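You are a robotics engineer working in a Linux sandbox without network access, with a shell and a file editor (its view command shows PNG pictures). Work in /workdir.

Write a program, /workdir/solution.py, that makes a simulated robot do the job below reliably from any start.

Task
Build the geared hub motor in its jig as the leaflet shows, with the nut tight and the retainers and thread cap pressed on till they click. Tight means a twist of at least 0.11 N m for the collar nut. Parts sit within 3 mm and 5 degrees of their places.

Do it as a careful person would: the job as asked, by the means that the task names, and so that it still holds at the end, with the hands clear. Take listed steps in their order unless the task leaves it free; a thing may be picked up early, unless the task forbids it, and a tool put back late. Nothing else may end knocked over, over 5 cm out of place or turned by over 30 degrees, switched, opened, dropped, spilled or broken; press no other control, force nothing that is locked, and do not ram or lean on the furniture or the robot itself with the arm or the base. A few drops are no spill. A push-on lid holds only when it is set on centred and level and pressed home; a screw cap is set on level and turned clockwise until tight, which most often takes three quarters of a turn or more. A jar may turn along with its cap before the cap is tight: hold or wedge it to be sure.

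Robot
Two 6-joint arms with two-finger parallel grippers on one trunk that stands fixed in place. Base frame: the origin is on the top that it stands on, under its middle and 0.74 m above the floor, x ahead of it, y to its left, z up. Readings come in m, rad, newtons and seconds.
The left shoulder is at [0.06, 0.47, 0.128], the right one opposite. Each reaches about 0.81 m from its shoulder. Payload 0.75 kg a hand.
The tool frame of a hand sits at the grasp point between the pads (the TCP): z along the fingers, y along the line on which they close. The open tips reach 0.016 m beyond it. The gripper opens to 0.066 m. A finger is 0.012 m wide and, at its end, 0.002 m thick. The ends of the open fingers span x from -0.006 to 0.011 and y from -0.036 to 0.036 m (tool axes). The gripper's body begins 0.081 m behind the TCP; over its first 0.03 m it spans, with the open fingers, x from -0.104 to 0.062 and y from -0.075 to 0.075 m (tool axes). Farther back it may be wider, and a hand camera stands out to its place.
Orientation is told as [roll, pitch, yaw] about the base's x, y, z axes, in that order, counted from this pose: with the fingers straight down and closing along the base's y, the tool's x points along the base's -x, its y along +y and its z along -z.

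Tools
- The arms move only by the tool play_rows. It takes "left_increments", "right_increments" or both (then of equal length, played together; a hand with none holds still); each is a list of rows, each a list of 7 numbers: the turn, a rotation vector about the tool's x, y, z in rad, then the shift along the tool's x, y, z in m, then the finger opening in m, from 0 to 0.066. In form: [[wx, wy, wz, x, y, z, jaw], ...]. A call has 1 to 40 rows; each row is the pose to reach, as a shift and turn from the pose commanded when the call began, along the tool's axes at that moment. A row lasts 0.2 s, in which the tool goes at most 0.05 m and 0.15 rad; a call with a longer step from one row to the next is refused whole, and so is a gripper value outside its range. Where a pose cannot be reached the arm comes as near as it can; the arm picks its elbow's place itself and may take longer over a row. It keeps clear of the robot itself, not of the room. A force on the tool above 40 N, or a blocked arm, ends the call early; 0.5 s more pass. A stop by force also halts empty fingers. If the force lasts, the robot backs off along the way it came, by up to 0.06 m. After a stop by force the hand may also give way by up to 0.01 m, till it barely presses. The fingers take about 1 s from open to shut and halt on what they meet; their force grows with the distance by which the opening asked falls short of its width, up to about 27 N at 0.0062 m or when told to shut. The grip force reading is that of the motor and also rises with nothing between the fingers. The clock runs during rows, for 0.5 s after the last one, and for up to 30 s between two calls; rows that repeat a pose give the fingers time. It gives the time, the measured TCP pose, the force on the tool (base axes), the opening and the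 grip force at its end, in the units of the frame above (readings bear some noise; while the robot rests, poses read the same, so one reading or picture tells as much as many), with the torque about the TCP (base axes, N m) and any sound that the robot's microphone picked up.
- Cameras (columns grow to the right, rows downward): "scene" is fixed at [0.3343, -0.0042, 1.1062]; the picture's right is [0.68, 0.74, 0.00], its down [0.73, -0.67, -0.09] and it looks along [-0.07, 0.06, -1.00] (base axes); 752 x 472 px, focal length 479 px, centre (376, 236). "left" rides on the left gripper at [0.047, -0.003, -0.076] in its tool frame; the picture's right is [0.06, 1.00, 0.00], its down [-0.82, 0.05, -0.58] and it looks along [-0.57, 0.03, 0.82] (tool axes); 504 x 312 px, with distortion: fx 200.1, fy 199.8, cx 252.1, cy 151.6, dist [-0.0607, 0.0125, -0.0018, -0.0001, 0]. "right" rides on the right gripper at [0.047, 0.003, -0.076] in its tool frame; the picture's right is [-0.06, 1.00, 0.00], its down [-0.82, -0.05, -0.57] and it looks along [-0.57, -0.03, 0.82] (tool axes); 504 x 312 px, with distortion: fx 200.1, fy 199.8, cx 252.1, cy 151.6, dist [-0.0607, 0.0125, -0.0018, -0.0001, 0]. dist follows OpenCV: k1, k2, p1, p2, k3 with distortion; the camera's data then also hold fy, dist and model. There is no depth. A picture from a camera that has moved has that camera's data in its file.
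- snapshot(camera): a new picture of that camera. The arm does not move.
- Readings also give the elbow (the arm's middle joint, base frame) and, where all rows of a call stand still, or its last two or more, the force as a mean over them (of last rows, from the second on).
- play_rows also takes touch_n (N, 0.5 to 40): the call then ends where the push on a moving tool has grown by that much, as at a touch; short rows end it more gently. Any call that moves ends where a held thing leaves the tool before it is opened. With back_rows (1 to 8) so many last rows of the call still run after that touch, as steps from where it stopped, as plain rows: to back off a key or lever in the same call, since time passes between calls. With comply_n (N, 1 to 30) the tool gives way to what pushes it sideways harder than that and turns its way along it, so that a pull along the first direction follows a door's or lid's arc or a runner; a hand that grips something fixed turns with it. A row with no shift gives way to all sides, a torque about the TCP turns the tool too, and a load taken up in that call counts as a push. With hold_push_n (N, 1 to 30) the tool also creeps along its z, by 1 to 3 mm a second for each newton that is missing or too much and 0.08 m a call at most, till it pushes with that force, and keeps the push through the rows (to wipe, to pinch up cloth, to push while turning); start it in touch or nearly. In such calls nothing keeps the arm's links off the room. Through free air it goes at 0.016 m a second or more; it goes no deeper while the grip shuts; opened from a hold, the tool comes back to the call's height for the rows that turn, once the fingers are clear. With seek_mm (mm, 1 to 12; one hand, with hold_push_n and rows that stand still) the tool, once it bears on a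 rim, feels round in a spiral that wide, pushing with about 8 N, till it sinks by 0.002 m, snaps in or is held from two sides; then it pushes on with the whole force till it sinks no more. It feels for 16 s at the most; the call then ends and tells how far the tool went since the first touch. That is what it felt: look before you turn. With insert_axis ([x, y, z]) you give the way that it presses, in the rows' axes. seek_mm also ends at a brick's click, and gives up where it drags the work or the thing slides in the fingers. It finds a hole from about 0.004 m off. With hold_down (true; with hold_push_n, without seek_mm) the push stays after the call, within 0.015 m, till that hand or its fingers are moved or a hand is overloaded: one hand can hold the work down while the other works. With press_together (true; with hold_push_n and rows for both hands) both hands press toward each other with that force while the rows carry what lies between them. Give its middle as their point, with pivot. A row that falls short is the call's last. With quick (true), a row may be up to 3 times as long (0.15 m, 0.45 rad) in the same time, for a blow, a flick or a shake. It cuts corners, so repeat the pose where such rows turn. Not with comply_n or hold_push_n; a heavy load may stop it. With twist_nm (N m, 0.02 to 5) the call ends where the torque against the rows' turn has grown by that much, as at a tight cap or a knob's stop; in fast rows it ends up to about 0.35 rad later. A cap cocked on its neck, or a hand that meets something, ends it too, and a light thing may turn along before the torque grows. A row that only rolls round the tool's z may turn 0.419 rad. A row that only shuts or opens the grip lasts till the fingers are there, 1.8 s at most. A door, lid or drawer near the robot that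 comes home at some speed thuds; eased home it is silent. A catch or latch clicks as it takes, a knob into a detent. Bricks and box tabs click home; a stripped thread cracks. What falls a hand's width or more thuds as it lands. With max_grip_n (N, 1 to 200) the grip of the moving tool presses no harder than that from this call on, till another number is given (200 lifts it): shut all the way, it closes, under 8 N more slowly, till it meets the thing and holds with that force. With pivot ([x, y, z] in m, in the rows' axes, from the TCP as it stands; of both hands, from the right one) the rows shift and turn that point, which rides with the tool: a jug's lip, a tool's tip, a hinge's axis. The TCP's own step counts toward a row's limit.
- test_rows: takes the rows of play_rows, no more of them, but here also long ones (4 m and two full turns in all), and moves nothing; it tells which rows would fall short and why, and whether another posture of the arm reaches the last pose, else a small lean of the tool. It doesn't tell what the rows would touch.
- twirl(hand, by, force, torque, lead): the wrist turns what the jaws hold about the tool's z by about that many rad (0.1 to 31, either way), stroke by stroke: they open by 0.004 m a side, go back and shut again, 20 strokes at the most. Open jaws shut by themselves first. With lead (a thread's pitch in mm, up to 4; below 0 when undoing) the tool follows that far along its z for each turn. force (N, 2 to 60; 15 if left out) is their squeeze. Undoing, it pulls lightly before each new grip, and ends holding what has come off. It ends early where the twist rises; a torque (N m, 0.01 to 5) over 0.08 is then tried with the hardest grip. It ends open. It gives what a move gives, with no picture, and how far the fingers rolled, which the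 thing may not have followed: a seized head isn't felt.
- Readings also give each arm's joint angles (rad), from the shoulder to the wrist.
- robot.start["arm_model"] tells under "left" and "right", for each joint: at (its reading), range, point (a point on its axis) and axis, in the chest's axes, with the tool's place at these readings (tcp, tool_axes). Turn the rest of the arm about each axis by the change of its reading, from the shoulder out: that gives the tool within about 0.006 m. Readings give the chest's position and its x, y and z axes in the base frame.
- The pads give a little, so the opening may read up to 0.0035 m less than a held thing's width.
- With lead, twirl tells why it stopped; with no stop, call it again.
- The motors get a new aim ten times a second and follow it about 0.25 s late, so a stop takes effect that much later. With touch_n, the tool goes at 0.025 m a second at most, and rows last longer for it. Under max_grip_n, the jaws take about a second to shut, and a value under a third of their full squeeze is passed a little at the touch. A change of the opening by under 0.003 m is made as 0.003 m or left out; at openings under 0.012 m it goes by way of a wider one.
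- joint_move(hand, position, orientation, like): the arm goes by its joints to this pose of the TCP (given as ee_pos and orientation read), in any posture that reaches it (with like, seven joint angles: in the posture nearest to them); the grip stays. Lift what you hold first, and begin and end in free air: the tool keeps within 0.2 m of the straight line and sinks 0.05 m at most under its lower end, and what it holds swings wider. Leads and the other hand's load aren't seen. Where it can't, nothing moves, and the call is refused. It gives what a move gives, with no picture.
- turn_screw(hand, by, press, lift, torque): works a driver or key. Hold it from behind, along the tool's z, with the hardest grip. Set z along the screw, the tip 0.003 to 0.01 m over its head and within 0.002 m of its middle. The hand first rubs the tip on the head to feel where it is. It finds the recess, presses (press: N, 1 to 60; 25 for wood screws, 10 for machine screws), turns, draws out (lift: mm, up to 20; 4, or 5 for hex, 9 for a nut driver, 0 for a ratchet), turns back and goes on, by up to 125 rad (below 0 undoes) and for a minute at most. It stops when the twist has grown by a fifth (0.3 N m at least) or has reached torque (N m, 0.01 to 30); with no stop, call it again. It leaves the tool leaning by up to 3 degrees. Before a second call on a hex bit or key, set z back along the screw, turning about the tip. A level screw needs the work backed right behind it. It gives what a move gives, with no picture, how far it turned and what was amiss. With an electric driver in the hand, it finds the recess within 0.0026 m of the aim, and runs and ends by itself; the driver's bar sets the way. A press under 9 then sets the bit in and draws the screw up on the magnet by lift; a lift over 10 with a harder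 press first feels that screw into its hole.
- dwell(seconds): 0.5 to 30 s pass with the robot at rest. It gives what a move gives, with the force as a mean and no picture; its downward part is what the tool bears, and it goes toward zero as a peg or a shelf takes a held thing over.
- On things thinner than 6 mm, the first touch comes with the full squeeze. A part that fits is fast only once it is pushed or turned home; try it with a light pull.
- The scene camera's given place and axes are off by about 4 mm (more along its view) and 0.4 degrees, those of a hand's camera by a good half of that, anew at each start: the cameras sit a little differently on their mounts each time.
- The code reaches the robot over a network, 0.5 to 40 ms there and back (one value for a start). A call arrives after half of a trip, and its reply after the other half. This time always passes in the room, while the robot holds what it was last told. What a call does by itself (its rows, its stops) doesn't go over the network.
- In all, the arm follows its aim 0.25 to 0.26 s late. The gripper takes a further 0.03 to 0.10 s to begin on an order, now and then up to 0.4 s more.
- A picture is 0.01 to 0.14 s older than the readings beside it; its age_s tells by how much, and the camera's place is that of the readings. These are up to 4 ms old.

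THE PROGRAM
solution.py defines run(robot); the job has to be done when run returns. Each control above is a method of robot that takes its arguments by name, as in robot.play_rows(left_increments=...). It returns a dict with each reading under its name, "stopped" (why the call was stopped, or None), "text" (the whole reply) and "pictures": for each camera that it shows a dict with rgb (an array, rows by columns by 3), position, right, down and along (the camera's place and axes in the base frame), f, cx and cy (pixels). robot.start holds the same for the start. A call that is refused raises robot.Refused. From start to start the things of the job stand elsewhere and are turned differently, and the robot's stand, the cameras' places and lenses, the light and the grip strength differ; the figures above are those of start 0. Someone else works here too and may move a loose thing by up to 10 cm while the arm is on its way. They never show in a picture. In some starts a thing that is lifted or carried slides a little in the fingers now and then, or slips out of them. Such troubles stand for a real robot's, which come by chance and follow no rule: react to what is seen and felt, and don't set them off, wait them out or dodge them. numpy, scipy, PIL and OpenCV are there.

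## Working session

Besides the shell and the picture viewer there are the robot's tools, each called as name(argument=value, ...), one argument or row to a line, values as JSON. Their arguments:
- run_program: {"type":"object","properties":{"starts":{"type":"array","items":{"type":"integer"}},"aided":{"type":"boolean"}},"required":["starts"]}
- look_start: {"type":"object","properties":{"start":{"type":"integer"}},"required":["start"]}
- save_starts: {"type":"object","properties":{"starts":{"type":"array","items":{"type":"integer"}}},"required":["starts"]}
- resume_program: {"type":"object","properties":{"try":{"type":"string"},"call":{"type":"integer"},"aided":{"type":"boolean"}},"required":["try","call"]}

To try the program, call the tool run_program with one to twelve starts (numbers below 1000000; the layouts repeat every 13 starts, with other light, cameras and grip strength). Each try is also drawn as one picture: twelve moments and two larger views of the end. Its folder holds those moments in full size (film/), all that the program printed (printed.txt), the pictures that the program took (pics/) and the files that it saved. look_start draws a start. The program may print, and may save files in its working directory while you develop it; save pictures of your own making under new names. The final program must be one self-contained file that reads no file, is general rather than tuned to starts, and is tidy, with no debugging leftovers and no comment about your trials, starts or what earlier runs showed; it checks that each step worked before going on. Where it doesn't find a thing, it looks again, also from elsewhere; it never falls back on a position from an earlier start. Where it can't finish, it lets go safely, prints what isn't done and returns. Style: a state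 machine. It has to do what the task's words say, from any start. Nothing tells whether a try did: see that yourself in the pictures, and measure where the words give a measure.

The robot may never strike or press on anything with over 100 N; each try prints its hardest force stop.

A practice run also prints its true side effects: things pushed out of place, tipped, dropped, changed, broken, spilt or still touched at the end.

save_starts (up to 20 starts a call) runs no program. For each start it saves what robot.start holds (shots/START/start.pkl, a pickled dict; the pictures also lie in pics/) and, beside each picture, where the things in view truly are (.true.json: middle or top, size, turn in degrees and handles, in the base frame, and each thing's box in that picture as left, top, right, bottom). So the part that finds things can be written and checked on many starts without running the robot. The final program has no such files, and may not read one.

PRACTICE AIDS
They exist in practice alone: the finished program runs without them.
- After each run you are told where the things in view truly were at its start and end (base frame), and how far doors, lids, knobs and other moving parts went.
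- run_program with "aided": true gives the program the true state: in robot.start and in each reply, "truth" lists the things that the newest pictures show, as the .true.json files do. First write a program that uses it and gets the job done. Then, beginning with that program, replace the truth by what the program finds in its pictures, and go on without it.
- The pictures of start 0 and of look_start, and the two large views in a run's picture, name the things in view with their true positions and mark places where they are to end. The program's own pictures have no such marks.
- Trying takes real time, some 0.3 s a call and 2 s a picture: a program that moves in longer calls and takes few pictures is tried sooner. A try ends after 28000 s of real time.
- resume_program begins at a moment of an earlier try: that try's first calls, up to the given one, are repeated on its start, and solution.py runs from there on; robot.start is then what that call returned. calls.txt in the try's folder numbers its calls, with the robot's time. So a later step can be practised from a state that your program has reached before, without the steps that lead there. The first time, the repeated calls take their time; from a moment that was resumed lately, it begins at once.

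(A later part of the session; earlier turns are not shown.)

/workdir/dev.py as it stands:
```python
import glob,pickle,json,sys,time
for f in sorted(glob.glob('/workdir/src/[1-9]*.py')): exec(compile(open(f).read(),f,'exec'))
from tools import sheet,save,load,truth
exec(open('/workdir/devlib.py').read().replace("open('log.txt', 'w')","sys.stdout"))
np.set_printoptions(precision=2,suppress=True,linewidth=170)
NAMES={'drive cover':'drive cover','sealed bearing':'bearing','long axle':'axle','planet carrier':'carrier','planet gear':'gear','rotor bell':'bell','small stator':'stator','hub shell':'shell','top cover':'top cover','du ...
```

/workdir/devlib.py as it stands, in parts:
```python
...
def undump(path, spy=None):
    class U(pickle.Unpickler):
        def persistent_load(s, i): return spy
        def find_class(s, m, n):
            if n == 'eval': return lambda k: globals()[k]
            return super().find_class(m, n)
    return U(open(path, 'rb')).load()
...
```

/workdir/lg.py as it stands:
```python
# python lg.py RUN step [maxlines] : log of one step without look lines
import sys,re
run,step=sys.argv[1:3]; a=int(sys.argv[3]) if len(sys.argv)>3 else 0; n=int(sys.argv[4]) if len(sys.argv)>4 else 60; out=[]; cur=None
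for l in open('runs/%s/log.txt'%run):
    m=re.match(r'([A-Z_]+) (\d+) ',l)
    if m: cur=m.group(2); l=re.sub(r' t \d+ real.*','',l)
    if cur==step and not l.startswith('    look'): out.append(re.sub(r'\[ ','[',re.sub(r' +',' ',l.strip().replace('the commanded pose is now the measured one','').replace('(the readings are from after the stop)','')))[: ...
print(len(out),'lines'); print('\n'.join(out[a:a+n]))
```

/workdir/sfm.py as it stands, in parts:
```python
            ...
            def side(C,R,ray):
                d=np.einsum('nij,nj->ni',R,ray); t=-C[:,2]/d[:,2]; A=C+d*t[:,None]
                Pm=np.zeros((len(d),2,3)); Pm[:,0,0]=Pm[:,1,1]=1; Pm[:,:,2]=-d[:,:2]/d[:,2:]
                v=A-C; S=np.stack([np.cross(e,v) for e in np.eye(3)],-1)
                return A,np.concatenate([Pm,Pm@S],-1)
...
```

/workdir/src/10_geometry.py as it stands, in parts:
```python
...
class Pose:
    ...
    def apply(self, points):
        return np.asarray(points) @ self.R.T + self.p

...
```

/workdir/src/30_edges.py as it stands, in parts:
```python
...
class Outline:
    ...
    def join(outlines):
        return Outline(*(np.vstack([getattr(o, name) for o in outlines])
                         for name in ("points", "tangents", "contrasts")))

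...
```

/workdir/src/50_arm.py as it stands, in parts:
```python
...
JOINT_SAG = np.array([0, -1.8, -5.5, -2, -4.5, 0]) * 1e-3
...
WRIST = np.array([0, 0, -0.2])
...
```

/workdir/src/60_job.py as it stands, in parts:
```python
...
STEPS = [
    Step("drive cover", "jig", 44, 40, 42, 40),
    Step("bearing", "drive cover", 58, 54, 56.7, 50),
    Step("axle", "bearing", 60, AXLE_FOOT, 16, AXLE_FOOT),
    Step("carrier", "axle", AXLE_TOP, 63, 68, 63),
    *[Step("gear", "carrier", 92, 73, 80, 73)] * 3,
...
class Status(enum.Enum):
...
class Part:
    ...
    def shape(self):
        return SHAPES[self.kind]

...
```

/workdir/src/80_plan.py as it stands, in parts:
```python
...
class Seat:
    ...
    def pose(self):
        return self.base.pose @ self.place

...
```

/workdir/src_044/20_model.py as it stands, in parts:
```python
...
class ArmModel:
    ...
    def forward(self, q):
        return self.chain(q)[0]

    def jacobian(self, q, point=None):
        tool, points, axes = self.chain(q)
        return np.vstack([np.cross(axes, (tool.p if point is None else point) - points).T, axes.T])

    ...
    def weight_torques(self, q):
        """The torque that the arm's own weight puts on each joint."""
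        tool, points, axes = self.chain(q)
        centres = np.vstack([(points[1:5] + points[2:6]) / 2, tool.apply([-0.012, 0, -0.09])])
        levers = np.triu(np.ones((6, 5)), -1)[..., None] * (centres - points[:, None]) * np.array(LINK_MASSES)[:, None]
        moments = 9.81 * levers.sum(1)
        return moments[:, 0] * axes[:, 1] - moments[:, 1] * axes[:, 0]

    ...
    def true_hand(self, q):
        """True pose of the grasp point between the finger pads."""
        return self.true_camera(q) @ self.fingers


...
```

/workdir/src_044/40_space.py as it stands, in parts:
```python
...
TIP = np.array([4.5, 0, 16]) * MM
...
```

View /workdir/v/tf.png

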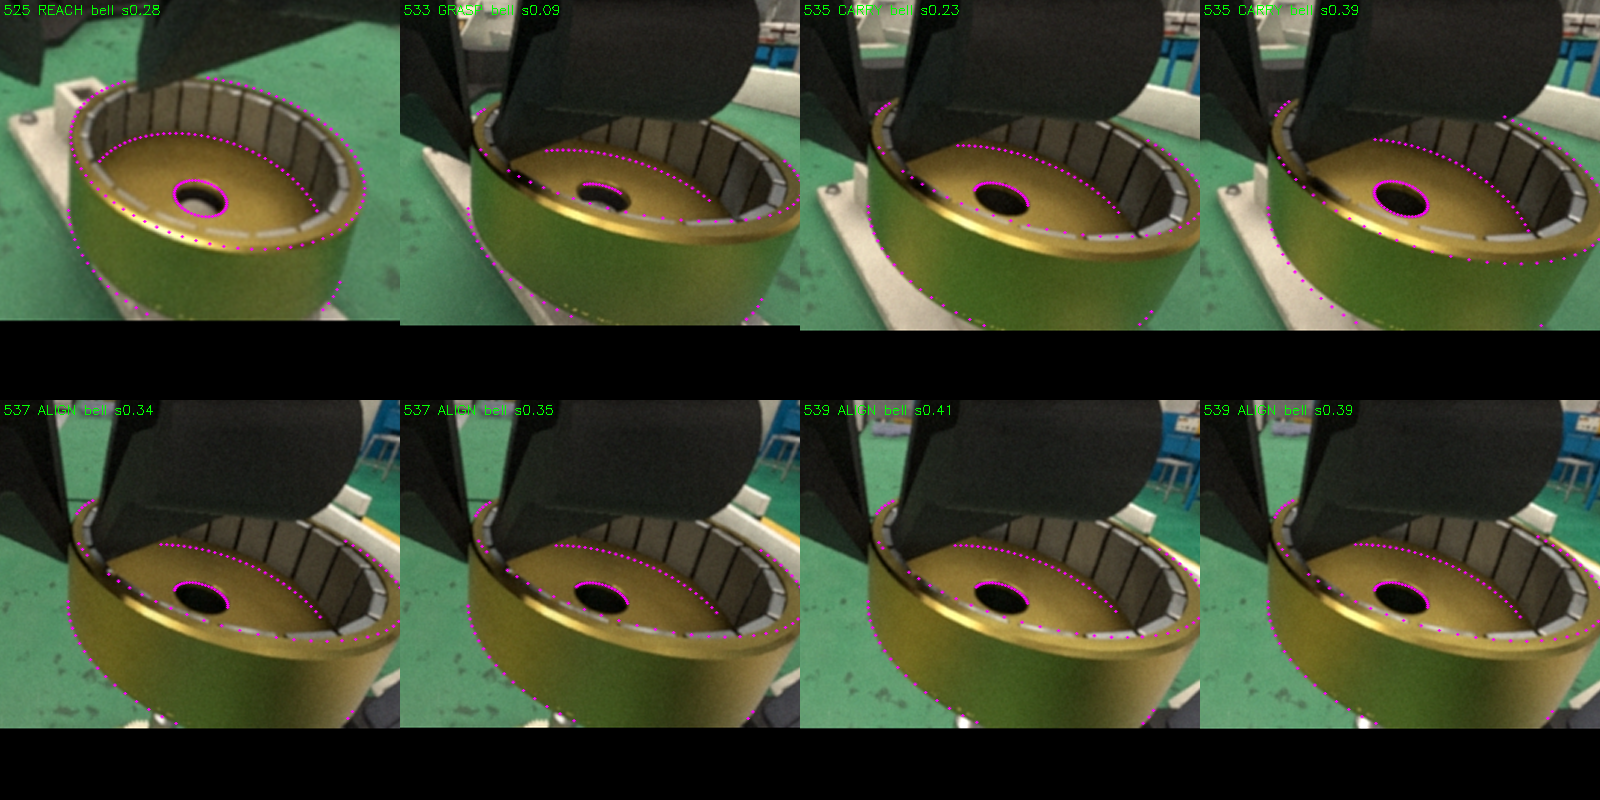

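```bash
cd /workdir && python lg.py 047_start21 5 0 50; python lg.py 047_start22 11 0 32
```

```text
62 lines
CHOOSE 5 gear call 243
plan right to carrier m3.7 at [176. -174. 0.] lean 30 twist 156 -> 78
REACH 5 gear call 243
fit gear s0.35 n168 at [175.6 -174. 0. ] d [0. -0.1 0. ] [0. 0. 0.] tilt 0.0 ERR [-0.3 0.4 0. ] tilt 0
GRASP 5 gear call 246
247 tip [2.9 4. 26.6] F [2.6 3.5 -1.4] T 0.02 w 47.2
248 tip [0.2 1.5 18.5] F [1.5 1.1 1.9] T 0.02 w 47.2
249 tip [0.1 0.7 5.3] F [0.1 0.9 1.8] T -0.02 w 47.2
250 tip [-0. 1.1 4.6] F [0.1 -0.5 4.4] T -0.04 w 34.2
fit gear s0.56 n153 at [175.2 -173.4 0. ] d [-0.4 0.6 0. ] [0. 0. 0.] tilt 0.0 ERR [0.2 -0.1 0. ] tilt 0
252 part [221.2 21.9 42.9] tilt 0.9 F [1.1 -0.2 -2.6] T -0.02 w 34.2
CARRY 5 gear call 252
fit gear s0.56 n153 at [175.9 -172.3 42.9] d [-0.1 -0.1 -0.1] [-0.4 0.2 -0.1] tilt 0.3 ERR [-0.1 0. -0.1] tilt 1
fit gear s0.56 n154 at [175.4 -172.7 42.6] d [-0.6 -0.5 -0.4] [-0.6 0.4 -0.1] tilt 0.1 ERR [-0.5 -0.3 -0.4] tilt 1
ALIGN 5 gear call 255
fit gear s0.70 n153 at [204.6 48.7 98.3] d [-0.1 0.3 -0. ] [0.9 0.1 -0.1] tilt 0.3 ERR [0.1 0.2 0.3] tilt 1
fit gear s0.68 n154 at [203.9 49. 97.9] d [-0.8 0.6 -0.4] [1. 0.6 -0.2] tilt 0.7 ERR [-0.5 0.5 -0.1] tilt 1
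fit carrier s0.65 n129 at [175.9 39.2 63. ] d [0.2 -0.1 0. ] [0. 0. -2.] tilt 0.1 ERR [-0.5 -0.4 -0. ] tilt 0
257 part [31.7 -6.6 92.4] tilt 2.9 F [6.3 7.4 10.3] T -0.03 w 34.2
258 part [16.7 0.1 92.1] tilt 3.4 F [4.9 -1.2 7.3] T 0.07 w 34.2
259 part [11.7 0.2 92.5] tilt 3.6 F [6.4 0. 7.4] T 0.09 w 34.2
260 part [11.1 -0. 92.6] tilt 3.9 F [11.2 5.9 10.6] T 0.13 w 34.2
INSERT 5 gear call 260
261 part [43.6 -24.5 77.9] tilt 3.7 F [12.4 14.7 4.8] T -0.29 w 34.6
262 part [39.1 -19.5 76.5] tilt 3.2 F [1.3 -26.8 16.5] T 0.75 w 34.2
263 part [39.3 -20.2 76.3] tilt 1.7 F [4.4 -12.3 15.3] T 0.56 w 34.2
RELEASE 5 gear call 263
264 tip [1.5 0.1 82. ] F [2.1 -14. -0.7] T 0.33 w 34.2
265 tip [-20.6 11.4 85.2] F [1.1 3. 0.1] T 0.06 w 47.2
266 tip [-26.1 -9. 76.1] F [-0.4 -2.7 0.3] T -0.02 w 60.8
SETBACK the right arm was stopped: stopped in row 4 (right hand): the force on the tool passed its limit at 40 N ; 
RECOVER 5 gear call 266
267 tip [-48.6 19.5 139.2] F [-1.8 -5.3 -0.8] T -0.07 w 46.8
CHECK 5 gear call 267
fit axle s0.71 n237 at [176. 39.4 12. ] d [-0.1 0. 0. ] [-0.2 0.1 -0. ] tilt 0.2 ERR [-0.6 0. -0. ] tilt 0
fit carrier s0.54 n502 at [176.2 39.6 63. ] d [0.4 0.1 0. ] [0. -0. -5.5] tilt 0.3 ERR [-0.2 0. -0. ] tilt 0
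fit gear s0.12 n223 at [169. 67.8 73.7] d [0.7 -0.7 0.7] [0.2 0.1 0. ] tilt 0.2 ERR [-30.6 7.3 0.7] tilt 0
fit gear s0.20 n240 at [172.8 66.7 75.2] d [3.8 -1.1 1.6] [-1.8 4.1 -0. ] tilt 4.7 ERR [-26.3 6.4 2.2] tilt 0
CHECK 5 gear call 271
fit axle s0.75 n548 at [175.9 39.3 12. ] d [-0.1 -0.1 0. ] [-0.1 0.2 0. ] tilt 0.3 ERR [-0.4 0.1 -0. ] tilt 0
fit carrier s0.51 n1918 at [176.3 39.4 63. ] d [-0. -0.1 0. ] [-0. 0. -0.] tilt 0.5 ERR [-0.1 -0.1 -0. ] tilt 0
fit gear s0.11 n549 at [168.6 68.9 71.6] d [0.3 0.5 -1.4] [-0. 0. -0.] tilt 0.5 ERR [-30.9 8.5 -1.4] tilt 0
fit gear s0.16 n541 at [167.6 68.4 65.9] d [-1. -0.5 -5.8] [5.3 0.6 0. ] tilt 4.9 ERR [-31.9 7.4 -7.2] tilt 0
SEARCH 5 gear call 279
missing ['gear'] truth [('planet gear', [0.193, 0.061, 0.079], 0), ('planet gear', [0.149, 0.019, 0.079], 0), ('planet gear', [0.156, -0.31, 0.006], 0)]
CHOOSE 5 gear call 286
SEARCH 5 gear call 286
missing ['gear'] truth [('planet gear', [0.193, 0.061, 0.079], 0), ('planet gear', [0.149, 0.019, 0.079], 0), ('planet gear', [0.156, -0.31, 0.006], 0)]
CHOOSE 5 gear call 315
SEARCH 5 gear call 315
174 lines
CHOOSE 11 stator call 530
plan right to axle m3.3 at [290. 86. 0.] lean 10 twist 8 -> 0
REACH 11 stator call 530
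fit stator s0.57 n209 at [290.6 86. 0. ] d [0.1 0.2 0. ] [0. 0. 0.] tilt 0.0 ERR [-0.2 0.2 0. ] tilt 0
GRASP 11 stator call 533
534 tip [-1.4 1.4 45.2] F [-2.8 -6.2 -0.9] T 0.00 w 40.1
535 tip [0.5 0.1 45.1] F [1.3 0.7 0.4] T -0.01 w 40.1
536 tip [-0.3 0.8 24.8] F [-0.2 0. 2.1] T -0.03 w 40.1
537 tip [0. 0.9 24.8] F [1.1 1.3 6.3] T 0.01 w 25.5
fit stator s0.46 n172 at [290.7 85.9 0. ] d [0.1 -0.1 0. ] [0. 0. 0.] tilt 0.0 ERR [-0.1 0.1 0. ] tilt 0
539 part [140.7 -111.9 24.3] tilt 2.0 F [0.3 1.3 -7.6] T -0.01 w 25.5
CARRY 11 stator call 539
fit stator s0.57 n172 at [289.3 81.8 24.1] d [0.3 0.5 -0.4] [0.8 -0.6 -0. ] tilt 0.8 ERR [0.6 0.3 0.1] tilt 1
fit stator s0.56 n172 at [289.3 82.1 23.5] d [0.3 0.8 -1. ] [1.8 -0.4 0. ] tilt 0.3 ERR [0.6 0.2 -0.5] tilt 1
SET_ASIDE 11 stator call 540
CARRY 11 stator call 540
fit stator s0.57 n172 at [289.4 81.9 24. ] d [0.1 0. -0.1] [-0. -0.1 -0. ] tilt 0.8 ERR [-0.4 0.4 -0. ] tilt 1
fit stator s0.55 n170 at [289.3 82.2 23.4] d [-0. 0.3 -0.6] [1.2 0.1 0. ] tilt 0.4 ERR [-0.4 0.3 -0.6] tilt 1
ALIGN 11 stator call 543
fit stator s0.51 n170 at [291.2 87.6 10.3] d [-0. 0.3 -0.3] [1.6 0. 0. ] tilt 1.4 ERR [0.5 0.3 -0.7] tilt 1
fit stator s0.52 n169 at [291.2 87.6 10.8] d [0. 0.4 0.2] [2.7 -0.4 -0. ] tilt 2.5 ERR [0.3 0. -0.2] tilt 1
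545 part [0.7 0.6 6.1] tilt 0.1 F [-4.6 -9. -6.4] T 0.02 w 25.5
546 part [-0.1 0. 0.8] tilt 0.1 F [0. 0. -3.5] T 0.00 w 25.5
547 part [0.8 2.1 10. ] tilt 0.4 F [1.2 2.2 -5.6] T -0.03 w 25.5
548 part [0.6 0.2 0.5] tilt 0.2 F [-1. -2.2 -1.7] T 0.02 w 25.5
INSERT 11 stator call 548
RELEASE 11 stator call 548
549 tip [-0.3 0.4 24.9] F [0.3 0.1 0.2] T 0.02 w 25.5
550 tip [-0.2 0.4 24.9] F [0.4 1. -0.1] T 0.06 w 39.4
551 tip [0.7 2.4 43.8] F [1.3 2.7 -0.9] T -0.04 w 39.4
CHOOSE 11 stator call 551
plan right to axle m3.3 at [291. 86. 0.] lean 10 twist 7 -> 0
```

```bash
cd /workdir && python lg.py 047_start22 11 0 999 | grep -v "^fit" | sed -n '28,42p;100,140p' | cut -c1-200; grep -h SETBACK runs/047_start*/log.txt | sed 's/row [0-9]*//; s/left/X/g; s/right/X/g' | cut -c1-210 | sort | uniq -c
```

```text
555 tip [2.5 2.3 49.3] F [-2.3 -7.3 -0.8] T -0.02 w 39.4
556 tip [-0. -1.3 43.8] F [-0.5 0.1 1.2] T 0.03 w 39.4
557 tip [-0.7 0.2 25.6] F [0.8 1.2 0.7] T 0.02 w 39.4
558 tip [-0.3 -0. 24.7] F [-2. -4. 4.4] T 0.01 w 25.5
560 part [142.2 -112.6 28.4] tilt 1.6 F [0.4 2.1 -8.2] T 0.01 w 25.5
CARRY 11 stator call 560
SETBACK the right arm was stopped: stopped in row 5 (right hand): the force on the tool passed its limit at 40 N ; 
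RECOVER 11 stator call 562
563 part [129.4 -92.4 15.1] tilt 4.6 F [1.9 6. -9.2] T 0.01 w 25.5
CARRY 11 stator call 563
SETBACK the right arm was stopped: stopped in row 5 (right hand): the arm was blocked; 
RECOVER 11 stator call 565
566 part [118.4 -80. 25.8] tilt 5.9 F [0.7 2.4 -8. ] T 0.03 w 25.5
CARRY 11 stator call 566
SETBACK the right arm was stopped: stopped in row 5 (right hand): the arm was blocked; 
619 tip [-0.2 0.3 25.9] F [1.1 0.3 3.7] T -0.01 w 25.5
621 part [114.3 -116.8 31.7] tilt 0.9 F [0.5 1.3 -7.9] T 0.04 w 25.5
CARRY 11 stator call 621
ALIGN 11 stator call 623
625 part [-0.1 0.2 197.9] tilt 0.5 F [-0.4 0.8 -4.1] T 0.00 w 25.5
626 part [0.6 -0.2 203.1] tilt 0.4 F [0.2 1.6 -7.2] T -0.01 w 25.5
627 part [0. 0.5 203.3] tilt 0.3 F [-0.4 0.5 -6.4] T -0.02 w 25.5
INSERT 11 stator call 627
628 part [0. 0.3 202.6] tilt 0.4 F [2. 5.8 -3.7] T -0.02 w 25.5
629 part [-0.7 -0.4 202.1] tilt 0.1 F [1. 4.1 -5.5] T 0.04 w 25.5
630 part [-0.7 -0.4 202.1] tilt 0.1 F [1.9 2.7 -5.1] T -0.01 w 25.5
631 part [-1.1 -0.6 200.1] tilt 0.1 F [0.7 3.8 -4. ] T 0.00 w 25.5
632 part [-1.8 -0. 197.8] tilt 0.2 F [1.8 5.1 -3.6] T -0.03 w 25.5
633 part [-1.2 -0.2 196.7] tilt 0.1 F [1.2 4.1 -4. ] T 0.02 w 25.5
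634 part [-1. -0.6 195.3] tilt 0.0 F [0.1 3.8 -2.9] T -0.03 w 25.5
635 part [-0.7 0. 193.4] tilt 0.1 F [2.1 4.7 -4. ] T 0.01 w 25.5
636 part [-1. 0.3 191.1] tilt 0.1 F [1.5 4.6 -3.7] T -0.03 w 25.5
637 part [-1.2 0.4 184.2] tilt 0.4 F [1.4 6.9 -3.4] T 0.03 w 25.5
638 part [-1.4 0.4 175.2] tilt 0.1 F [-0.1 0.8 -4.2] T -0.01 w 25.5
639 part [-0.6 0.2 166.2] tilt 0.1 F [0.3 0.4 -3.8] T -0.03 w 25.5
640 part [-0.6 0.3 156. ] tilt 0.2 F [-0.6 2. -3.9] T 0.00 w 25.5
641 part [-0.5 0.1 146.4] tilt 0.2 F [0.8 -0.5 -4.8] T 0.00 w 25.5
642 part [-0.5 0. 137.4] tilt 0.1 F [-0.1 1.4 -3.2] T -0.01 w 25.5
643 part [-0.6 0.3 128.3] tilt 0.2 F [0.6 0.6 -4.2] T 0.00 w 25.5
644 part [-0.6 0.3 119.2] tilt 0.0 F [0.3 1.3 -3.6] T -0.01 w 25.5
645 part [-0.5 0.1 109.8] tilt 0.1 F [0.1 1.5 -4.1] T 0.03 w 25.5
646 part [-0.5 0.2 101.5] tilt 0.1 F [1.2 2. -3.5] T -0.02 w 25.5
647 part [-0.3 -0.1 100.1] tilt 0.2 F [0.6 0.8 2. ] T 0.02 w 25.5
RELEASE 11 stator call 647
648 tip [-0. 0.4 127.2] F [-1.7 -2. 0.1] T -0.03 w 25.5
649 tip [0.4 1.1 127.2] F [0.4 0.3 1.1] T 0.00 w 39.4
650 tip [0.2 1.7 241.1] F [-2.2 -4.5 -3.1] T -0.01 w 39.4
CHECK 11 stator call 650
      8   SETBACK the X arm was stopped: stopped in  (X hand): the arm was blocked; the commanded pose is now the measured one
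     22   SETBACK the X arm was stopped: stopped in  (X hand): the force on the tool passed its limit at 40 N (the readings are from after the stop); the commanded pose is now the measured one
     19   SETBACK the X arm was stopped: stopped in  (X hand): the held thing X the tool; the commanded pose is now the measured one
      1   SETBACK the bell has X the fingers
```

```bash
cd /workdir && cat > t34.py <<'E'
from dev import *
import collections
R=collections.defaultdict(list)
for run in glob.glob('runs/047_start*'):
    M=undump(run+'/moves.pkl'); B=undump(run+'/ck00.pkl')[0]; base=None
    for a,b in zip(M,M[1:]):
        if a['state']=='GRASP' and b['state']!='GRASP' and a['by']=='follow/line': base=(a['hand'],a['slack'],a['step'])
        m=a
        if base and m['step']==base[2] and m['hand']==base[0] and (m['state'] in('CARRY',) or m['state']=='GRASP' and b['state']!='GRASP') and np.abs(m['F']).max()<11:
            mod=B.cell.arms[m['hand']].model; q=m['q']; aims=np.vstack([m['a0'],m['aims']]); d=aims[-1]-aims[max(len(aims)-4,0)]; side=np.sign(d)
            res=aims[-1]-q-(JOINT_SAG*mod.weight_torques(q)+base[1][:,0]+side*base[1][:,1]); J=mod.jacobian(q)[2]
            R[STEPS[m['step']].kind].append((res,J,m['F'][2],m['state']=='GRASP'))
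for k,v in R.items():
    res,J,F,g=map(np.array,zip(*v)); out=[]
    for sel in (g,~g):
        if sel.any(): out.append('n%d F%.1f  m/K %s  dz %.1f'%(sel.sum(),F[sel].mean(),np.round([(res[sel,j]@J[sel,j])/(J[sel,j]@J[sel,j])*1e3 for j in (1,2,4)],1),(res[sel]*J[sel]).sum(1).mean()*1e3))
    print('%-12s'%k,' | '.join(out))
E
python t34.py
```

```text
drive cover  n10 F-4.1  m/K [  25.2    5.9 -114.8]  dz 4.3 | n20 F-1.5  m/K [ -3.1   9.1 -38.4]  dz 0.0
bearing      n11 F-2.9  m/K [ 5.2 13.6 54.2]  dz 1.5 | n21 F-0.2  m/K [ -12.1   10.3 -180. ]  dz -1.8
axle         n10 F-3.7  m/K [27.7 13.9 53.4]  dz 3.0 | n20 F-2.4  m/K [ -0.1  54.6 -83.7]  dz 5.6
carrier      n10 F-6.7  m/K [20.3 -7.  35. ]  dz 2.3 | n10 F-5.4  m/K [ 5.3 13.6  3.1]  dz 3.6
gear         n29 F-2.8  m/K [ -4.3 -12.8   1.8]  dz -0.6 | n58 F-0.7  m/K [-12.6  17.8 -10.8]  dz -1.1
retainer     n27 F-2.5  m/K [12.8  1.8 -6.6]  dz 3.9 | n54 F0.2  m/K [ -2.6  11.1 -51.2]  dz 0.7
bell         n17 F-7.9  m/K [47.8  7.2 28.8]  dz 20.4 | n43 F-2.4  m/K [  762.6  -598.9 -2432.4]  dz 168.0
stator       n11 F-8.4  m/K [  18.6   22.  -114.8]  dz 6.3 | n21 F-5.9  m/K [ 394.5 -400.3 -618. ]  dz 70.3
shell        n1 F-9.0  m/K [34.3 15.5 74.5]  dz 13.0 | n4 F-6.4  m/K [ 819.7 -850.2   24.3]  dz 143.1
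top cover    n1 F-4.9  m/K [ -2.1   4.6 117.1]  dz 0.5 | n1 F-4.3  m/K [-31.5  30.5 136.3]  dz -4.3
seal         n2 F-2.8  m/K [ -21.7   66.4 -117.9]  dz 0.6 | n1 F-3.3  m/K [-10.5   4.  251.4]  dz -2.3
```

```bash
cd /workdir && cat > t34.py <<'E'
from dev import *
import collections
W={'drive cover':1.4,'axle':1.4,'carrier':4,'bell':4.5,'stator':5.4,'shell':6.4,'top cover':2.2}
X=collections.defaultdict(list); FF=collections.defaultdict(list)
for run in glob.glob('runs/047_start*'):
    M=undump(run+'/moves.pkl'); B=undump(run+'/ck00.pkl')[0]
    for m in M:
        if m['by'] not in('follow/line','follow/travel','follow/settle') or np.abs(m['F']).max()>11: continue
        mod=B.cell.arms[m['hand']].model; q=m['q']; k=STEPS[m['step']].kind
        held=m['held'] or (m['state']=='GRASP' and m['by']=='follow/line' and m['q'][1]!=0 and mod.forward(q).p[2]>mod.forward(m['q0']).p[2]+.012)
        lead=m['aims'][-1]-q
        if np.abs(lead).max()>.09: continue
        aims=np.vstack([m['a0'],m['aims']]); d=aims[-1]-aims[max(len(aims)-5,0)]; side=np.sign(d); J=mod.jacobian(q)[2]; tq=mod.weight_torques(q); w=W.get(k,0)*held
        if m['by']!='follow/settle':
            for j in (1,2,4):
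                if abs(d[j])>.012: X[j].append((run,m['hand'],lead[j],tq[j],side[j],w*J[j]))
            if abs(d[1])>.012 and held: FF[k].append((m['F'][2],side[1]*np.sign(J[1])))
            if abs(d[1])>.012 and not held: FF['none'].append((m['F'][2],side[1]*np.sign(J[1])))
for j,v in X.items():
    g=sorted({x[:2] for x in v}); y,t,s,p=np.array([x[2:] for x in v]).T; G=np.array([[x[:2]==h for h in g] for x in v],float)
    A=np.c_[t,s,p,s*abs(t),s*abs(p),G]; c=np.linalg.lstsq(A,y,rcond=None)[0]; print(j,len(y),'own,band,payload,band*own,band*pay',c[:5]*1e3,'const',c[5:].mean()*1e3,c[5:].std()*1e3,'rms',np.std(y-A@c)*1e3, 'loaded rms',np.std((y-A@c)[p!=0])*1e3,'t range',t.min(),t.max())
for k,v in FF.items():
    F,s=np.array(v).T; print(k,len(F),np.linalg.lstsq(np.c_[s*0+1,s],F,rcond=None)[0])
E
python t34.py; grep -h -A1 "^ALIGN 1[012]" runs/047_start*/log.txt | grep look | cut -c1-100 | awk 'NR%4==0' | head
```

```text
1 1925 own,band,payload,band*own,band*pay [-2.07  1.34  1.94  2.07  1.78] const -2.237876664158967 3.3699377192140445 rms 7.844263147435769 loaded rms 11.282968642409093 t range 0.4418379158222967 8.462819039493906
2 1999 own,band,payload,band*own,band*pay [-6.02 10.62  0.77 -0.66 -1.57] const 2.1112747390269573 5.675037323092696 rms 8.645670437424824 loaded rms 12.619079567960929 t range 1.4412864979702287 3.756059451545081
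4 1949 own,band,payload,band*own,band*pay [-6.07  4.06  7.83 -0.89 -4.08] const 11.156767871500993 3.1328958281434853 rms 6.001625153691432 loaded rms 9.467414569449309 t range -0.462288235371758 0.4919517659744896
none 1501 [-0.22  0.14]
drive cover 31 [-2.77 -1.38]
bearing 34 [-1.19 -1.13]
axle 32 [-2.2   2.95]
carrier 22 [-5.38 -0.06]
gear 104 [-1.03 -0.56]
retainer 95 [-0.44 -1.3 ]
bell 60 [-4.77 -0.48]
stator 34 [-6.62 -0.21]
shell 6 [-7.1   0.63]
top cover 2 [-4.6 -0.3]
seal 4 [-1.52  1.93]
    look left #548 n60 jump [ 0.07 -0.17  0.09] left [ 0.05 -0.12  0.04]
    look left #493 n96 jump [-0.03  0.25  0.08] left [-0.02  0.18  0.04]
    look left #560 n0 jump [0. 0. 0.] left [0. 0. 0.]
    look left #498 n48 jump [-0.28  0.21 -0.1 ] left [-0.22  0.14 -0.07]
    look left #544 n44 jump [ 0.07  0.03 -0.03] left [ 0.06  0.03 -0.02]
    look right #458 n74 jump [ 0.    0.03 -0.19] left [-0.01  0.04 -0.13]
    look right #544 n81 jump [-0.05 -0.2  -0.04] left [-0.04 -0.17 -0.03]
    look right #680 n82 jump [-0.13  0.08 -0.01] left [-0.12  0.07 -0.01]
```

```bash
cd /workdir && cat > t34.py <<'E'
from dev import *
import collections
W={'drive cover':1.9,'axle':1.6,'carrier':4.6,'bell':4.2,'stator':5.8,'shell':6.4,'top cover':3}
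X=collections.defaultdict(list)
for run in glob.glob('runs/047_start*'):
    M=undump(run+'/moves.pkl'); B=undump(run+'/ck00.pkl')[0]
    for m,nx in zip(M,M[1:]):
        if m['by'] not in('follow/line','follow/travel','bear/feed') or np.abs(m['F']).max()>10 or nx['state']=='RECOVER' or m['state'] in('PRESS','RECOVER'): continue
        mod=B.cell.arms[m['hand']].model; q=m['q']; k=STEPS[m['step']].kind
        if m['by']=='bear/feed' and not(m['state']=='INSERT' and mod.forward(m['q0']).p[2]-mod.forward(q).p[2]>.006): continue
        lift=m['state']=='GRASP' and nx['state']=='CARRY'
        if lift and k=='bell': continue
        held=m['held'] or lift
        lead=m['aims'][-1]-q
        if np.abs(lead).max()>.09: continue
        aims=np.vstack([m['a0'],m['aims']]) if len(m['aims'])<12 else m['aims']; J=mod.jacobian(q)[2]; tq=mod.weight_torques(q); w=W.get(k,0)*held
        for j in range(6):
            a=aims[:,j]; up=a[-1]>=a.max()-1e-4 and a[-1]-a.min()>.008; dn=a[-1]<=a.min()+1e-4 and a.max()-a[-1]>.008; s=int(up)-int(dn)
            if s and s*(q[j]-m['q0'][j])>.004: X[j].append((run,m['hand'],lead[j],tq[j],s,-w*J[j],m['by']=='follow/travel'))
def fit(A,y):
    w=np.ones(len(y))
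    for _ in range(8): c=np.linalg.lstsq(A*w[:,None],y*w,rcond=None)[0]; r=y-A@c; w=1/np.sqrt(1+(r/.004)**2)
    return c,r
for j in range(6):
    v=X[j]; g=sorted({x[:2] for x in v}); y,t,s,p,tr=np.array([x[2:] for x in v]).T; G=np.array([[x[:2]==h for h in g] for x in v],float)
    for name,A in (('old',np.c_[t,s]),('own,band,pay,band*own,band*pay,band*travel',np.c_[t,s,p,s*abs(t),s*(abs(t+p)-abs(t)),s*tr])):
        c,r=fit(np.c_[A,G],y); n=A.shape[1]; print(j,len(y),name[:3],c[:n]*1e3,'const %.1f +-%.1f'%(c[n:].mean()*1e3,c[n:].std()*1e3),'mad %.1f loaded %.1f'%(np.median(abs(r))*1480,np.median(abs(r[p!=0]))*1480 if (p!=0).any() else 0))
    if j in(1,2): c,r=fit(np.c_[t,s,p,G*(s*abs(t+p))[:,None],G],y); print('   per arm band/Nm',np.round(c[3:3+len(g)]*1e3,1),c[:3]*1e3,'mad %.1f'%(np.median(abs(r))*1480))
E
python t34.py
```

```text
0 1257 old [0.   2.27] const -0.1 +-0.7 mad 2.4 loaded 0.0
0 1257 own [-0.    2.7   0.    0.    0.   -0.53] const -0.1 +-0.7 mad 2.5 loaded 0.0
1 1792 old [-2.74 11.31] const 0.3 +-3.7 mad 7.1 loaded 9.2
1 1792 own [-2.53  0.27 -2.97  2.16  0.52  0.2 ] const -1.5 +-3.5 mad 5.0 loaded 5.0
   per arm band/Nm [2.1 1.9 1.8 1.9 2.3 1.9 2.7 2.  2.7 2.  1.8 2.  3.1 2.1 1.9 2.  2.3 1.8 2.1 2. ] [-2.54  0.96 -3.93] mad 4.9
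2 2044 old [-8.28  7.34] const 9.2 +-5.5 mad 5.7 loaded 5.7
2 2044 own [-8.3   5.79 -1.63  0.56  0.99 -0.5 ] const 9.5 +-5.6 mad 5.6 loaded 5.5
   per arm band/Nm [0.6 0.5 0.8 0.7 1.  0.9 0.5 1.  0.7 1.  0.5 0.9 0.8 0.7 1.5 0.7 1.5 0.6 0.7 1.1] [-8.36  4.74 -1.37] mad 5.5
3 1521 old [-4.47  2.41] const 0.3 +-1.9 mad 4.1 loaded 6.9
3 1521 own [-4.66  2.91 -3.84  1.37 -8.98 -0.8 ] const 0.3 +-1.9 mad 4.1 loaded 7.0
4 2063 old [-7.79  3.91] const 11.1 +-3.1 mad 4.9 loaded 5.4
4 2063 own [-5.02  3.8  -7.4   0.16  1.48 -0.38] const 11.3 +-3.1 mad 4.7 loaded 5.2
5 1895 old [596.27   2.32] const 1.1 +-2.4 mad 6.2 loaded 10.7
5 1895 own [   150.29      2.08  -7887.32   -305.41 -41592.69      1.08] const 1.0 +-2.1 mad 5.7 loaded 8.4
```

```bash
cd /workdir && python lg.py 047_start22 12 0 999 | awk '!/^[0-9]+ (part|tip)/ || NR%3==0' | cut -c1-150 | head -64
```

```text
74 lines
CHOOSE 12 shell call 654
plan right to axle m4.3 at [40. 142. 0.] lean -0 twist -34 -> -8
REACH 12 shell call 654
fit shell s0.46 n274 at [40.1 141.3 0. ] d [-0.2 -0.3 0. ] [0. 0. 0.8] tilt 0.0 ERR [0.1 -0.7 -0.5] tilt 0
GRASP 12 shell call 657
660 tip [39.7 -29. 99.7] F [-0.3 1.5 1.3] T 0.00 w 46.6
663 tip [40.3 -30.9 66.8] F [0.8 5.8 -0.3] T -0.03 w 46.6
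666 tip [38.3 -31.7 66.2] F [-0.6 5.6 -0.4] T 0.06 w 16.0
fit shell s0.43 n194 at [40.3 141.6 0. ] d [0.2 0.3 0. ] [0. 0. -1.4] tilt 0.0 ERR [0.3 -0.4 -0.5] tilt 0
CARRY 12 shell call 668
fit shell s0.40 n191 at [44.1 137.9 22.6] d [4.5 0.4 -3.3] [-0.4 -3.1 -1.1] tilt 3.5 ERR [0.7 1.3 -2. ] tilt 3
fit shell s0.44 n196 at [41.8 138.5 21.2] d [2.3 0.9 -4.8] [-0.5 -2.1 0.8] tilt 2.7 ERR [-0.7 2. -3.4] tilt 3
SETBACK the right arm was stopped: stopped in row 7 (right hand): the arm was blocked; 
RECOVER 12 shell call 670
CARRY 12 shell call 671
fit shell s0.41 n197 at [100.7 81.3 32.7] d [2.3 2.6 -0.1] [1.5 -1.2 -0.8] tilt 8.7 ERR [0.1 0.5 -0.3] tilt 9
fit shell s0.42 n200 at [100.6 81.2 32.5] d [2.2 2.6 -0.3] [1.4 -0.9 -0. ] tilt 8.8 ERR [0.1 0.5 -0.5] tilt 9
SETBACK the right arm was stopped: stopped in row 11 (right hand): the arm was blocked; 
RECOVER 12 shell call 673
CARRY 12 shell call 674
fit shell s0.40 n208 at [149.9 45.7 58.4] d [4.6 5.4 -1.9] [2.5 -3. -2. ] tilt 12.0 ERR [0.2 -0.3 0.9] tilt 12
fit shell s0.39 n219 at [149. 46.8 55.7] d [3.7 6.5 -4.6] [2.5 -2.1 -0.4] tilt 12.2 ERR [-0.3 0.9 -1.8] tilt 12
SETBACK the right arm was stopped: stopped in row 13 (right hand): the arm was blocked; 
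RECOVER 12 shell call 676
CARRY 12 shell call 677
fit shell s0.38 n210 at [113.8 33.7 80.2] d [0.4 0.9 -0.1] [0.5 -0.2 -0.2] tilt 15.9 ERR [0.1 0.2 0.9] tilt 16
fit shell s0.38 n222 at [112.2 34.8 77. ] d [-1.1 2. -3.3] [0.7 0.5 1. ] tilt 15.9 ERR [-1.2 1.2 -2.3] tilt 16
ALIGN 12 shell call 679
fit shell s0.35 n207 at [173.2 -60. 212.4] d [-0.9 -0.2 1.2] [0.1 0.9 0.3] tilt 1.9 ERR [0.4 -0.1 1.9] tilt 1
fit shell s0.43 n215 at [174.3 -58.1 209.2] d [0.2 1.7 -2. ] [0.1 -0.2 0.8] tilt 1.1 ERR [0.7 1.8 -1.4] tilt 1
681 part [-1. 2.5 203.6] tilt 1.0 F [4.3 5.1 -2.9] T 0.01 w 16.0
INSERT 12 shell call 683
686 part [-0.7 1.5 198.5] tilt 0.1 F [1.8 3.8 -5.3] T 0.01 w 16.0
689 part [-2.2 0.6 192.9] tilt 0.5 F [3.7 3.4 -3.6] T 0.07 w 16.0
692 part [-2. 2.3 169.8] tilt 0.2 F [3.7 6.1 -3.7] T 0.05 w 16.0
695 part [-1.4 1.8 148. ] tilt 0.3 F [3.6 5.5 -5. ] T 0.02 w 16.0
698 part [-2.1 1.4 119.2] tilt 0.4 F [0.3 0.8 -3.6] T 0.06 w 16.0
701 part [-1. 1.4 90.4] tilt 0.0 F [0.5 0.5 -4.8] T 0.03 w 16.0
704 part [-1.6 1.4 63.1] tilt 0.1 F [0.6 0.3 -4. ] T 0.04 w 16.0
RELEASE 12 shell call 705
706 tip [39. -31.1 120.6] F [-0.1 -1.6 -1.6] T -0.03 w 16.0
CHECK 12 shell call 708
fit axle s0.66 n191 at [176.2 -58.8 12. ] d [0. -0.1 0. ] [-0. -0. 0.] tilt 0.2 ERR [-0.2 -0.2 -0. ] tilt 0
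fit shell s0.56 n491 at [176.2 -59.1 44.7] d [0.2 -0.2 -0.8] [-0.1 -0.1 2.9] tilt 0.3 ERR [-0.1 -0.3 -0.8] tilt 0
fit shell s0.56 n492 at [176.3 -59.2 44.7] d [0. -0.2 -0. ] [-0.1 -0. -0. ] tilt 0.4 ERR [-0.1 -0.3 -0.8] tilt 0
```

```bash
cd /workdir && python lg.py 047_start22 13 0 999 | grep -E "^plan|^fit|^[A-Z]" | cut -c1-130; python lg.py 047_start22 14 0 999 | awk '!/^[0-9]+ (part|tip)/ || NR%2==0'| cut -c1-130 | tail -42
```

```text
CHOOSE 13 top cover call 712
plan left to axle m4.0 at [311. 207. 0.] lean 20 twist 1 -> 2
REACH 13 top cover call 712
fit top cover s0.56 n143 at [310.6 207.4 0. ] d [-0.2 0.1 0. ] [0. 0. 0.] tilt 0.0 ERR [-0.8 0.7 0. ] tilt 0
GRASP 13 top cover call 716
fit top cover s0.46 n112 at [310.1 206.9 0. ] d [-0.5 -0.5 0. ] [0. 0. 0.] tilt 0.0 ERR [-0.3 0.2 0. ] tilt 0
CARRY 13 top cover call 723
fit top cover s0.47 n114 at [309.1 208.2 39.3] d [0.3 -0.2 0.3] [0.2 -0.1 0. ] tilt 0.5 ERR [-0.3 0.4 0.3] tilt 0
fit top cover s0.46 n113 at [309.1 208.2 39.4] d [0.3 -0.2 0.3] [0.2 -0.1 0.1] tilt 0.5 ERR [-0.3 0.4 0.4] tilt 0
ALIGN 13 top cover call 725
fit top cover s0.48 n113 at [177.7 -54.1 214.6] d [0.1 0. -0. ] [0. -0.1 0.1] tilt 0.6 ERR [0.5 -0.4 0.6] tilt 1
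fit top cover s0.49 n113 at [177.7 -54.1 214.6] d [0.1 0. -0. ] [0. -0.1 0.1] tilt 0.6 ERR [0.5 -0.4 0.6] tilt 1
INSERT 13 top cover call 729
RELEASE 13 top cover call 737
CHECK 13 top cover call 740
fit axle s0.79 n190 at [176.2 -58.8 12. ] d [0. 0. 0.] [-0. 0.2 -0. ] tilt 0.0 ERR [0.1 -0.1 -0. ] tilt 0
fit top cover s0.67 n291 at [175.6 -59.3 133.1] d [-0.6 -0.4 -0.3] [0.1 0. -0. ] tilt 0.1 ERR [0.6 0.4 0.1] tilt 0
fit top cover s0.67 n291 at [175.6 -59.3 133.1] d [-0. -0. -0.] [-0. 0. 0.] tilt 0.1 ERR [0.5 0.4 0.1] tilt 0
CARRY 14 bearing call 756
fit bearing s0.87 n127 at [192.1 -219.3 44.7] d [-0. -0.1 -0. ] [-0.6 0.2 0. ] tilt 0.7 ERR [-0.3 -0.6 -0.3] tilt 1
fit bearing s0.87 n127 at [192. -219.4 44.7] d [-0.1 -0.2 0. ] [-0.7 0.4 0. ] tilt 0.6 ERR [-0.3 -0.6 -0.3] tilt 1
ALIGN 14 bearing call 758
fit bearing s0.78 n127 at [175.4 -63.9 214.3] d [-0. -0.1 -0.1] [-0.4 0.2 -0. ] tilt 0.8 ERR [-0.7 -0.1 0.3] tilt 0
fit bearing s0.78 n127 at [175.4 -63.8 214.1] d [0. 0. -0.2] [-0.2 0.2 -0. ] tilt 0.7 ERR [-0.7 -0.1 0.1] tilt 0
761 part [-0.8 -0.9 198.8] tilt 0.3 F [1.3 1.3 -0.9] T 0.04 w 30.6
763 part [0.8 0.4 200.7] tilt 0.3 F [-1.5 -4. -1.4] T 0.03 w 30.6
INSERT 14 bearing call 763
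764 part [-0.6 0.1 198.3] tilt 0.2 F [1.2 4.8 0.8] T 0.02 w 30.6
766 part [-1.1 0.3 195.1] tilt 0.2 F [1.9 5.6 2.4] T -0.03 w 30.6
768 part [-0.9 0.2 195.1] tilt 0.2 F [1.3 5.7 3.7] T 0.02 w 30.6
770 part [-2.4 0.4 195.2] tilt 0.4 F [1.2 4.1 10.3] T -0.04 w 30.6
772 part [-2.6 0.8 192.7] tilt 0.3 F [1.3 2.8 12.5] T 0.04 w 30.6
774 part [-1.7 0.4 192.7] tilt 0.0 F [0.7 1.5 13. ] T -0.03 w 30.6
RELEASE 14 bearing call 774
775 tip [0.1 0.8 196.4] F [1.4 5. 0.3] T 0.00 w 30.6
777 tip [1.1 2.8 213.9] F [-1.4 -4.7 -2. ] T -0.01 w 45.6
CHECK 14 bearing call 777
fit axle s0.77 n106 at [176.2 -58.8 12. ] d [-0. -0. 0.] [0.1 -0.2 -0. ] tilt 0.2 ERR [-0.1 -0.4 -0. ] tilt 0
fit bearing s0.97 n288 at [175.6 -59.8 192.9] d [-0.2 -0.5 0.2] [0.6 -0. -0. ] tilt 0.8 ERR [-0.5 -0.1 -0.1] tilt 2
fit bearing s0.98 n288 at [175.6 -59.7 192.9] d [-0. 0. 0.] [0.4 0. 0. ] tilt 1.1 ERR [-0.5 -0.1 -0.1] tilt 2
PRESS 14 bearing call 781
782 tip [-1.7 -0.4 217.7] F [-1.5 -3.6 -1.3] T -0.02 w 19.0
785 tip [-0.7 -2.7 206.9] F [-0.5 -4.4 -2. ] T 0.05 w 19.0
787 tip [0.5 -0.3 205.8] F [0.9 0.6 -0.3] T 0.01 w 19.0
789 tip [0.2 -0.6 202.8] F [1.1 5.7 5.2] T -0.04 w 19.0
791 tip [-0.8 -2.4 203. ] F [0.4 0.9 1.6] T 0.01 w 19.0
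793 tip [-0.8 -2.2 202.7] F [-0.2 -2.7 8.8] T 0.00 w 19.0
795 tip [-0.8 -1.7 200.9] F [0.6 1.5 18.8] T 0.02 w 19.0
797 tip [-0.4 -1.5 200.4] F [-0.3 -1. 17.6] T -0.03 w 19.0
799 tip [-0.7 -2.2 196.7] F [0.1 1.2 20.3] T 0.01 w 19.0
801 tip [-0.2 -0.9 177.4] F [-0.8 -2.9 21.9] T 0.00 w 19.0
803 tip [-0.2 -0.2 162.7] F [0.8 -1.9 22.5] T 0.00 w 19.0
805 tip [-0.1 0.1 157.8] F [0.3 -2. 23. ] T 0.03 w 19.0
807 tip [-0.2 -0.1 156.8] F [-0.7 -3.7 22.6] T -0.02 w 19.0
809 tip [-0.2 -0.4 152.4] F [-0.1 0. 20.3] T -0.04 w 19.0
811 tip [-0.2 -0.7 148.8] F [-0.7 -2.2 9.8] T 0.01 w 19.0
CHECK 14 bearing call 812
fit axle s0.63 n170 at [176.2 -58.8 12. ] d [0. 0. 0.] [-0.3 0.1 0. ] tilt 0.2 ERR [-0. 0.2 -0. ] tilt 0
fit bearing s0.95 n236 at [176. -58.1 139.6] d [-0. 0.4 0.2] [0.2 0.2 0. ] tilt 0.1 ERR [-0.1 -0.3 0.6] tilt 0
fit bearing s0.96 n236 at [176. -58. 139.6] d [-0. 0.1 0. ] [0.4 0.2 -0. ] tilt 0.5 ERR [-0.1 -0.3 0.6] tilt 0
```

```bash
cd /workdir && cat > t35.py <<'E'
from dev import *
run=sys.argv[1]; M=undump('runs/%s/moves.pkl'%run); B=undump('runs/%s/ck%02d.pkl'%(run,int(sys.argv[2])))[0]
print([(p.kind,np.round(p.pose.p*1e3).tolist()) for p in B.cell.parts if p.status is Status.LOOSE])
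for m in M:
    if m['n'] in map(int,sys.argv[3:]):
        arm=B.cell.arms[m['hand']]; mod=arm.model
        d=lambda q:'%s span %.3f q %s'%(np.round(mod.true_hand(q).apply(TIP)*1e3),np.linalg.norm(mod.true_hand(q).apply(WRIST)-arm.shoulder),np.round(q,2))
        print(m['n'],m['by'],'F',m['F']); print('  q0 ',d(m['q0'])); print('  a0 ',d(m['a0'])); print('  q  ',d(m['q']))
        for a in m['aims'][::3]: print('  aim',d(a))
E
python t35.py 047_start22 11 562 565; python t35.py 047_start22 12 670 673 | tail -n +2; grep -nE "^ *(562|670)\b" runs/047_start22/calls.txt | cut -c1-300
```

```text
[('top cover', [311.0, 207.0, 0.0]), ('stator', [290.0, 86.0, 0.0]), ('shell', [40.0, 142.0, 0.0]), ('bearing', [191.0, -221.0, 0.0]), ('washer', [208.0, 326.0, 14.0]), ('seal', [170.0, 215.0, 0.0]), ('nut', [120.0, 336.0, 0.0]), ('spacer', [79.0, 272.0, 0.0]), ('cap', [257.0, 339.0, 0.0])]
562 follow/travel F [-3.4 -8.  -3.9]
  q0  [290.  84.  53.] span 0.589 q [ 1.19  0.89  0.7  -0.02  1.42 -0.15]
  a0  [294.  91. 105.] span 0.594 q [ 1.19  0.84  0.64 -0.02  1.45 -0.15]
  q   [268.  67.  24.] span 0.579 q [ 1.22  0.87  0.82 -0.03  1.41 -0.14]
  aim [154.  13. 239.] span 0.557 q [ 1.4   0.35  1.02 -0.03  1.59 -0.09]
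  aim [138.   2. 268.] span 0.560 q [ 1.43  0.3   1.   -0.04  1.64 -0.08]
  aim [156. -24. 262.] span 0.541 q [ 1.38  0.22  1.14 -0.04  1.59 -0.06]
  aim [175. -60. 263.] span 0.519 q [ 1.32  0.1   1.29 -0.05  1.56 -0.02]
565 follow/travel F [-1.8 -0.6 -2.5]
  q0  [270.  72.  41.] span 0.585 q [ 1.22  0.88  0.75 -0.03  1.45 -0.14]
  a0  [271.  77.  78.] span 0.586 q [ 1.22  0.82  0.74 -0.03  1.46 -0.14]
  q   [255.  54.  24.] span 0.580 q [ 1.23  0.88  0.81 -0.04  1.49 -0.1 ]
  aim [217.  22. 193.] span 0.567 q [ 1.28  0.49  0.94 -0.04  1.59 -0.03]
  aim [194.  -3. 256.] span 0.570 q [ 1.32  0.38  0.91 -0.05  1.71  0.03]
  aim [187. -16. 261.] span 0.564 q [ 1.32  0.34  0.96 -0.05  1.72  0.03]
  aim [174. -59. 263.] span 0.528 q [ 1.32  0.14  1.23 -0.04  1.62 -0.02]
670 follow/travel F [-1.9  0.9 -5. ]
  q0  [ 78. 107.  93.] span 0.564 q [1.42 0.71 0.96 0.36 1.33 0.39]
  a0  [ 77. 111. 123.] span 0.565 q [1.41 0.66 0.95 0.37 1.33 0.39]
  q   [124.  69.  94.] span 0.562 q [1.32 0.69 0.98 0.36 1.48 0.33]
  aim [172.   7. 285.] span 0.584 q [1.16 0.45 0.76 0.44 1.82 0.28]
  aim [179.  -5. 291.] span 0.584 q [1.14 0.44 0.76 0.45 1.86 0.27]
  aim [198. -45. 289.] span 0.565 q [1.05 0.33 0.95 0.46 1.85 0.12]
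  aim [212. -87. 287.] span 0.547 q [ 0.97  0.23  1.1   0.47  1.87 -0.02]
673 follow/travel F [-0.7 -2.7 -5.7]
  q0  [136.  59. 105.] span 0.565 q [1.28 0.69 0.95 0.37 1.55 0.33]
  a0  [123.  71. 125.] span 0.565 q [1.31 0.65 0.95 0.37 1.51 0.34]
  q   [193.  31. 120.] span 0.596 q [1.15 0.87 0.59 0.42 1.93 0.24]
  aim [165. -14. 274.] span 0.594 q [1.16 0.56 0.62 0.47 2.05 0.16]
  aim [149. -53. 285.] span 0.559 q [1.16 0.3  1.   0.44 1.9  0.16]
  aim [164. -65. 287.] span 0.554 q [1.11 0.27 1.04 0.44 1.89 0.11]
  aim [208. -88. 287.] span 0.551 q [ 0.98  0.26  1.07  0.47  1.91 -0.01]
562:562 917.3 s play_rows
670:670 1050.2 s play_rows
```

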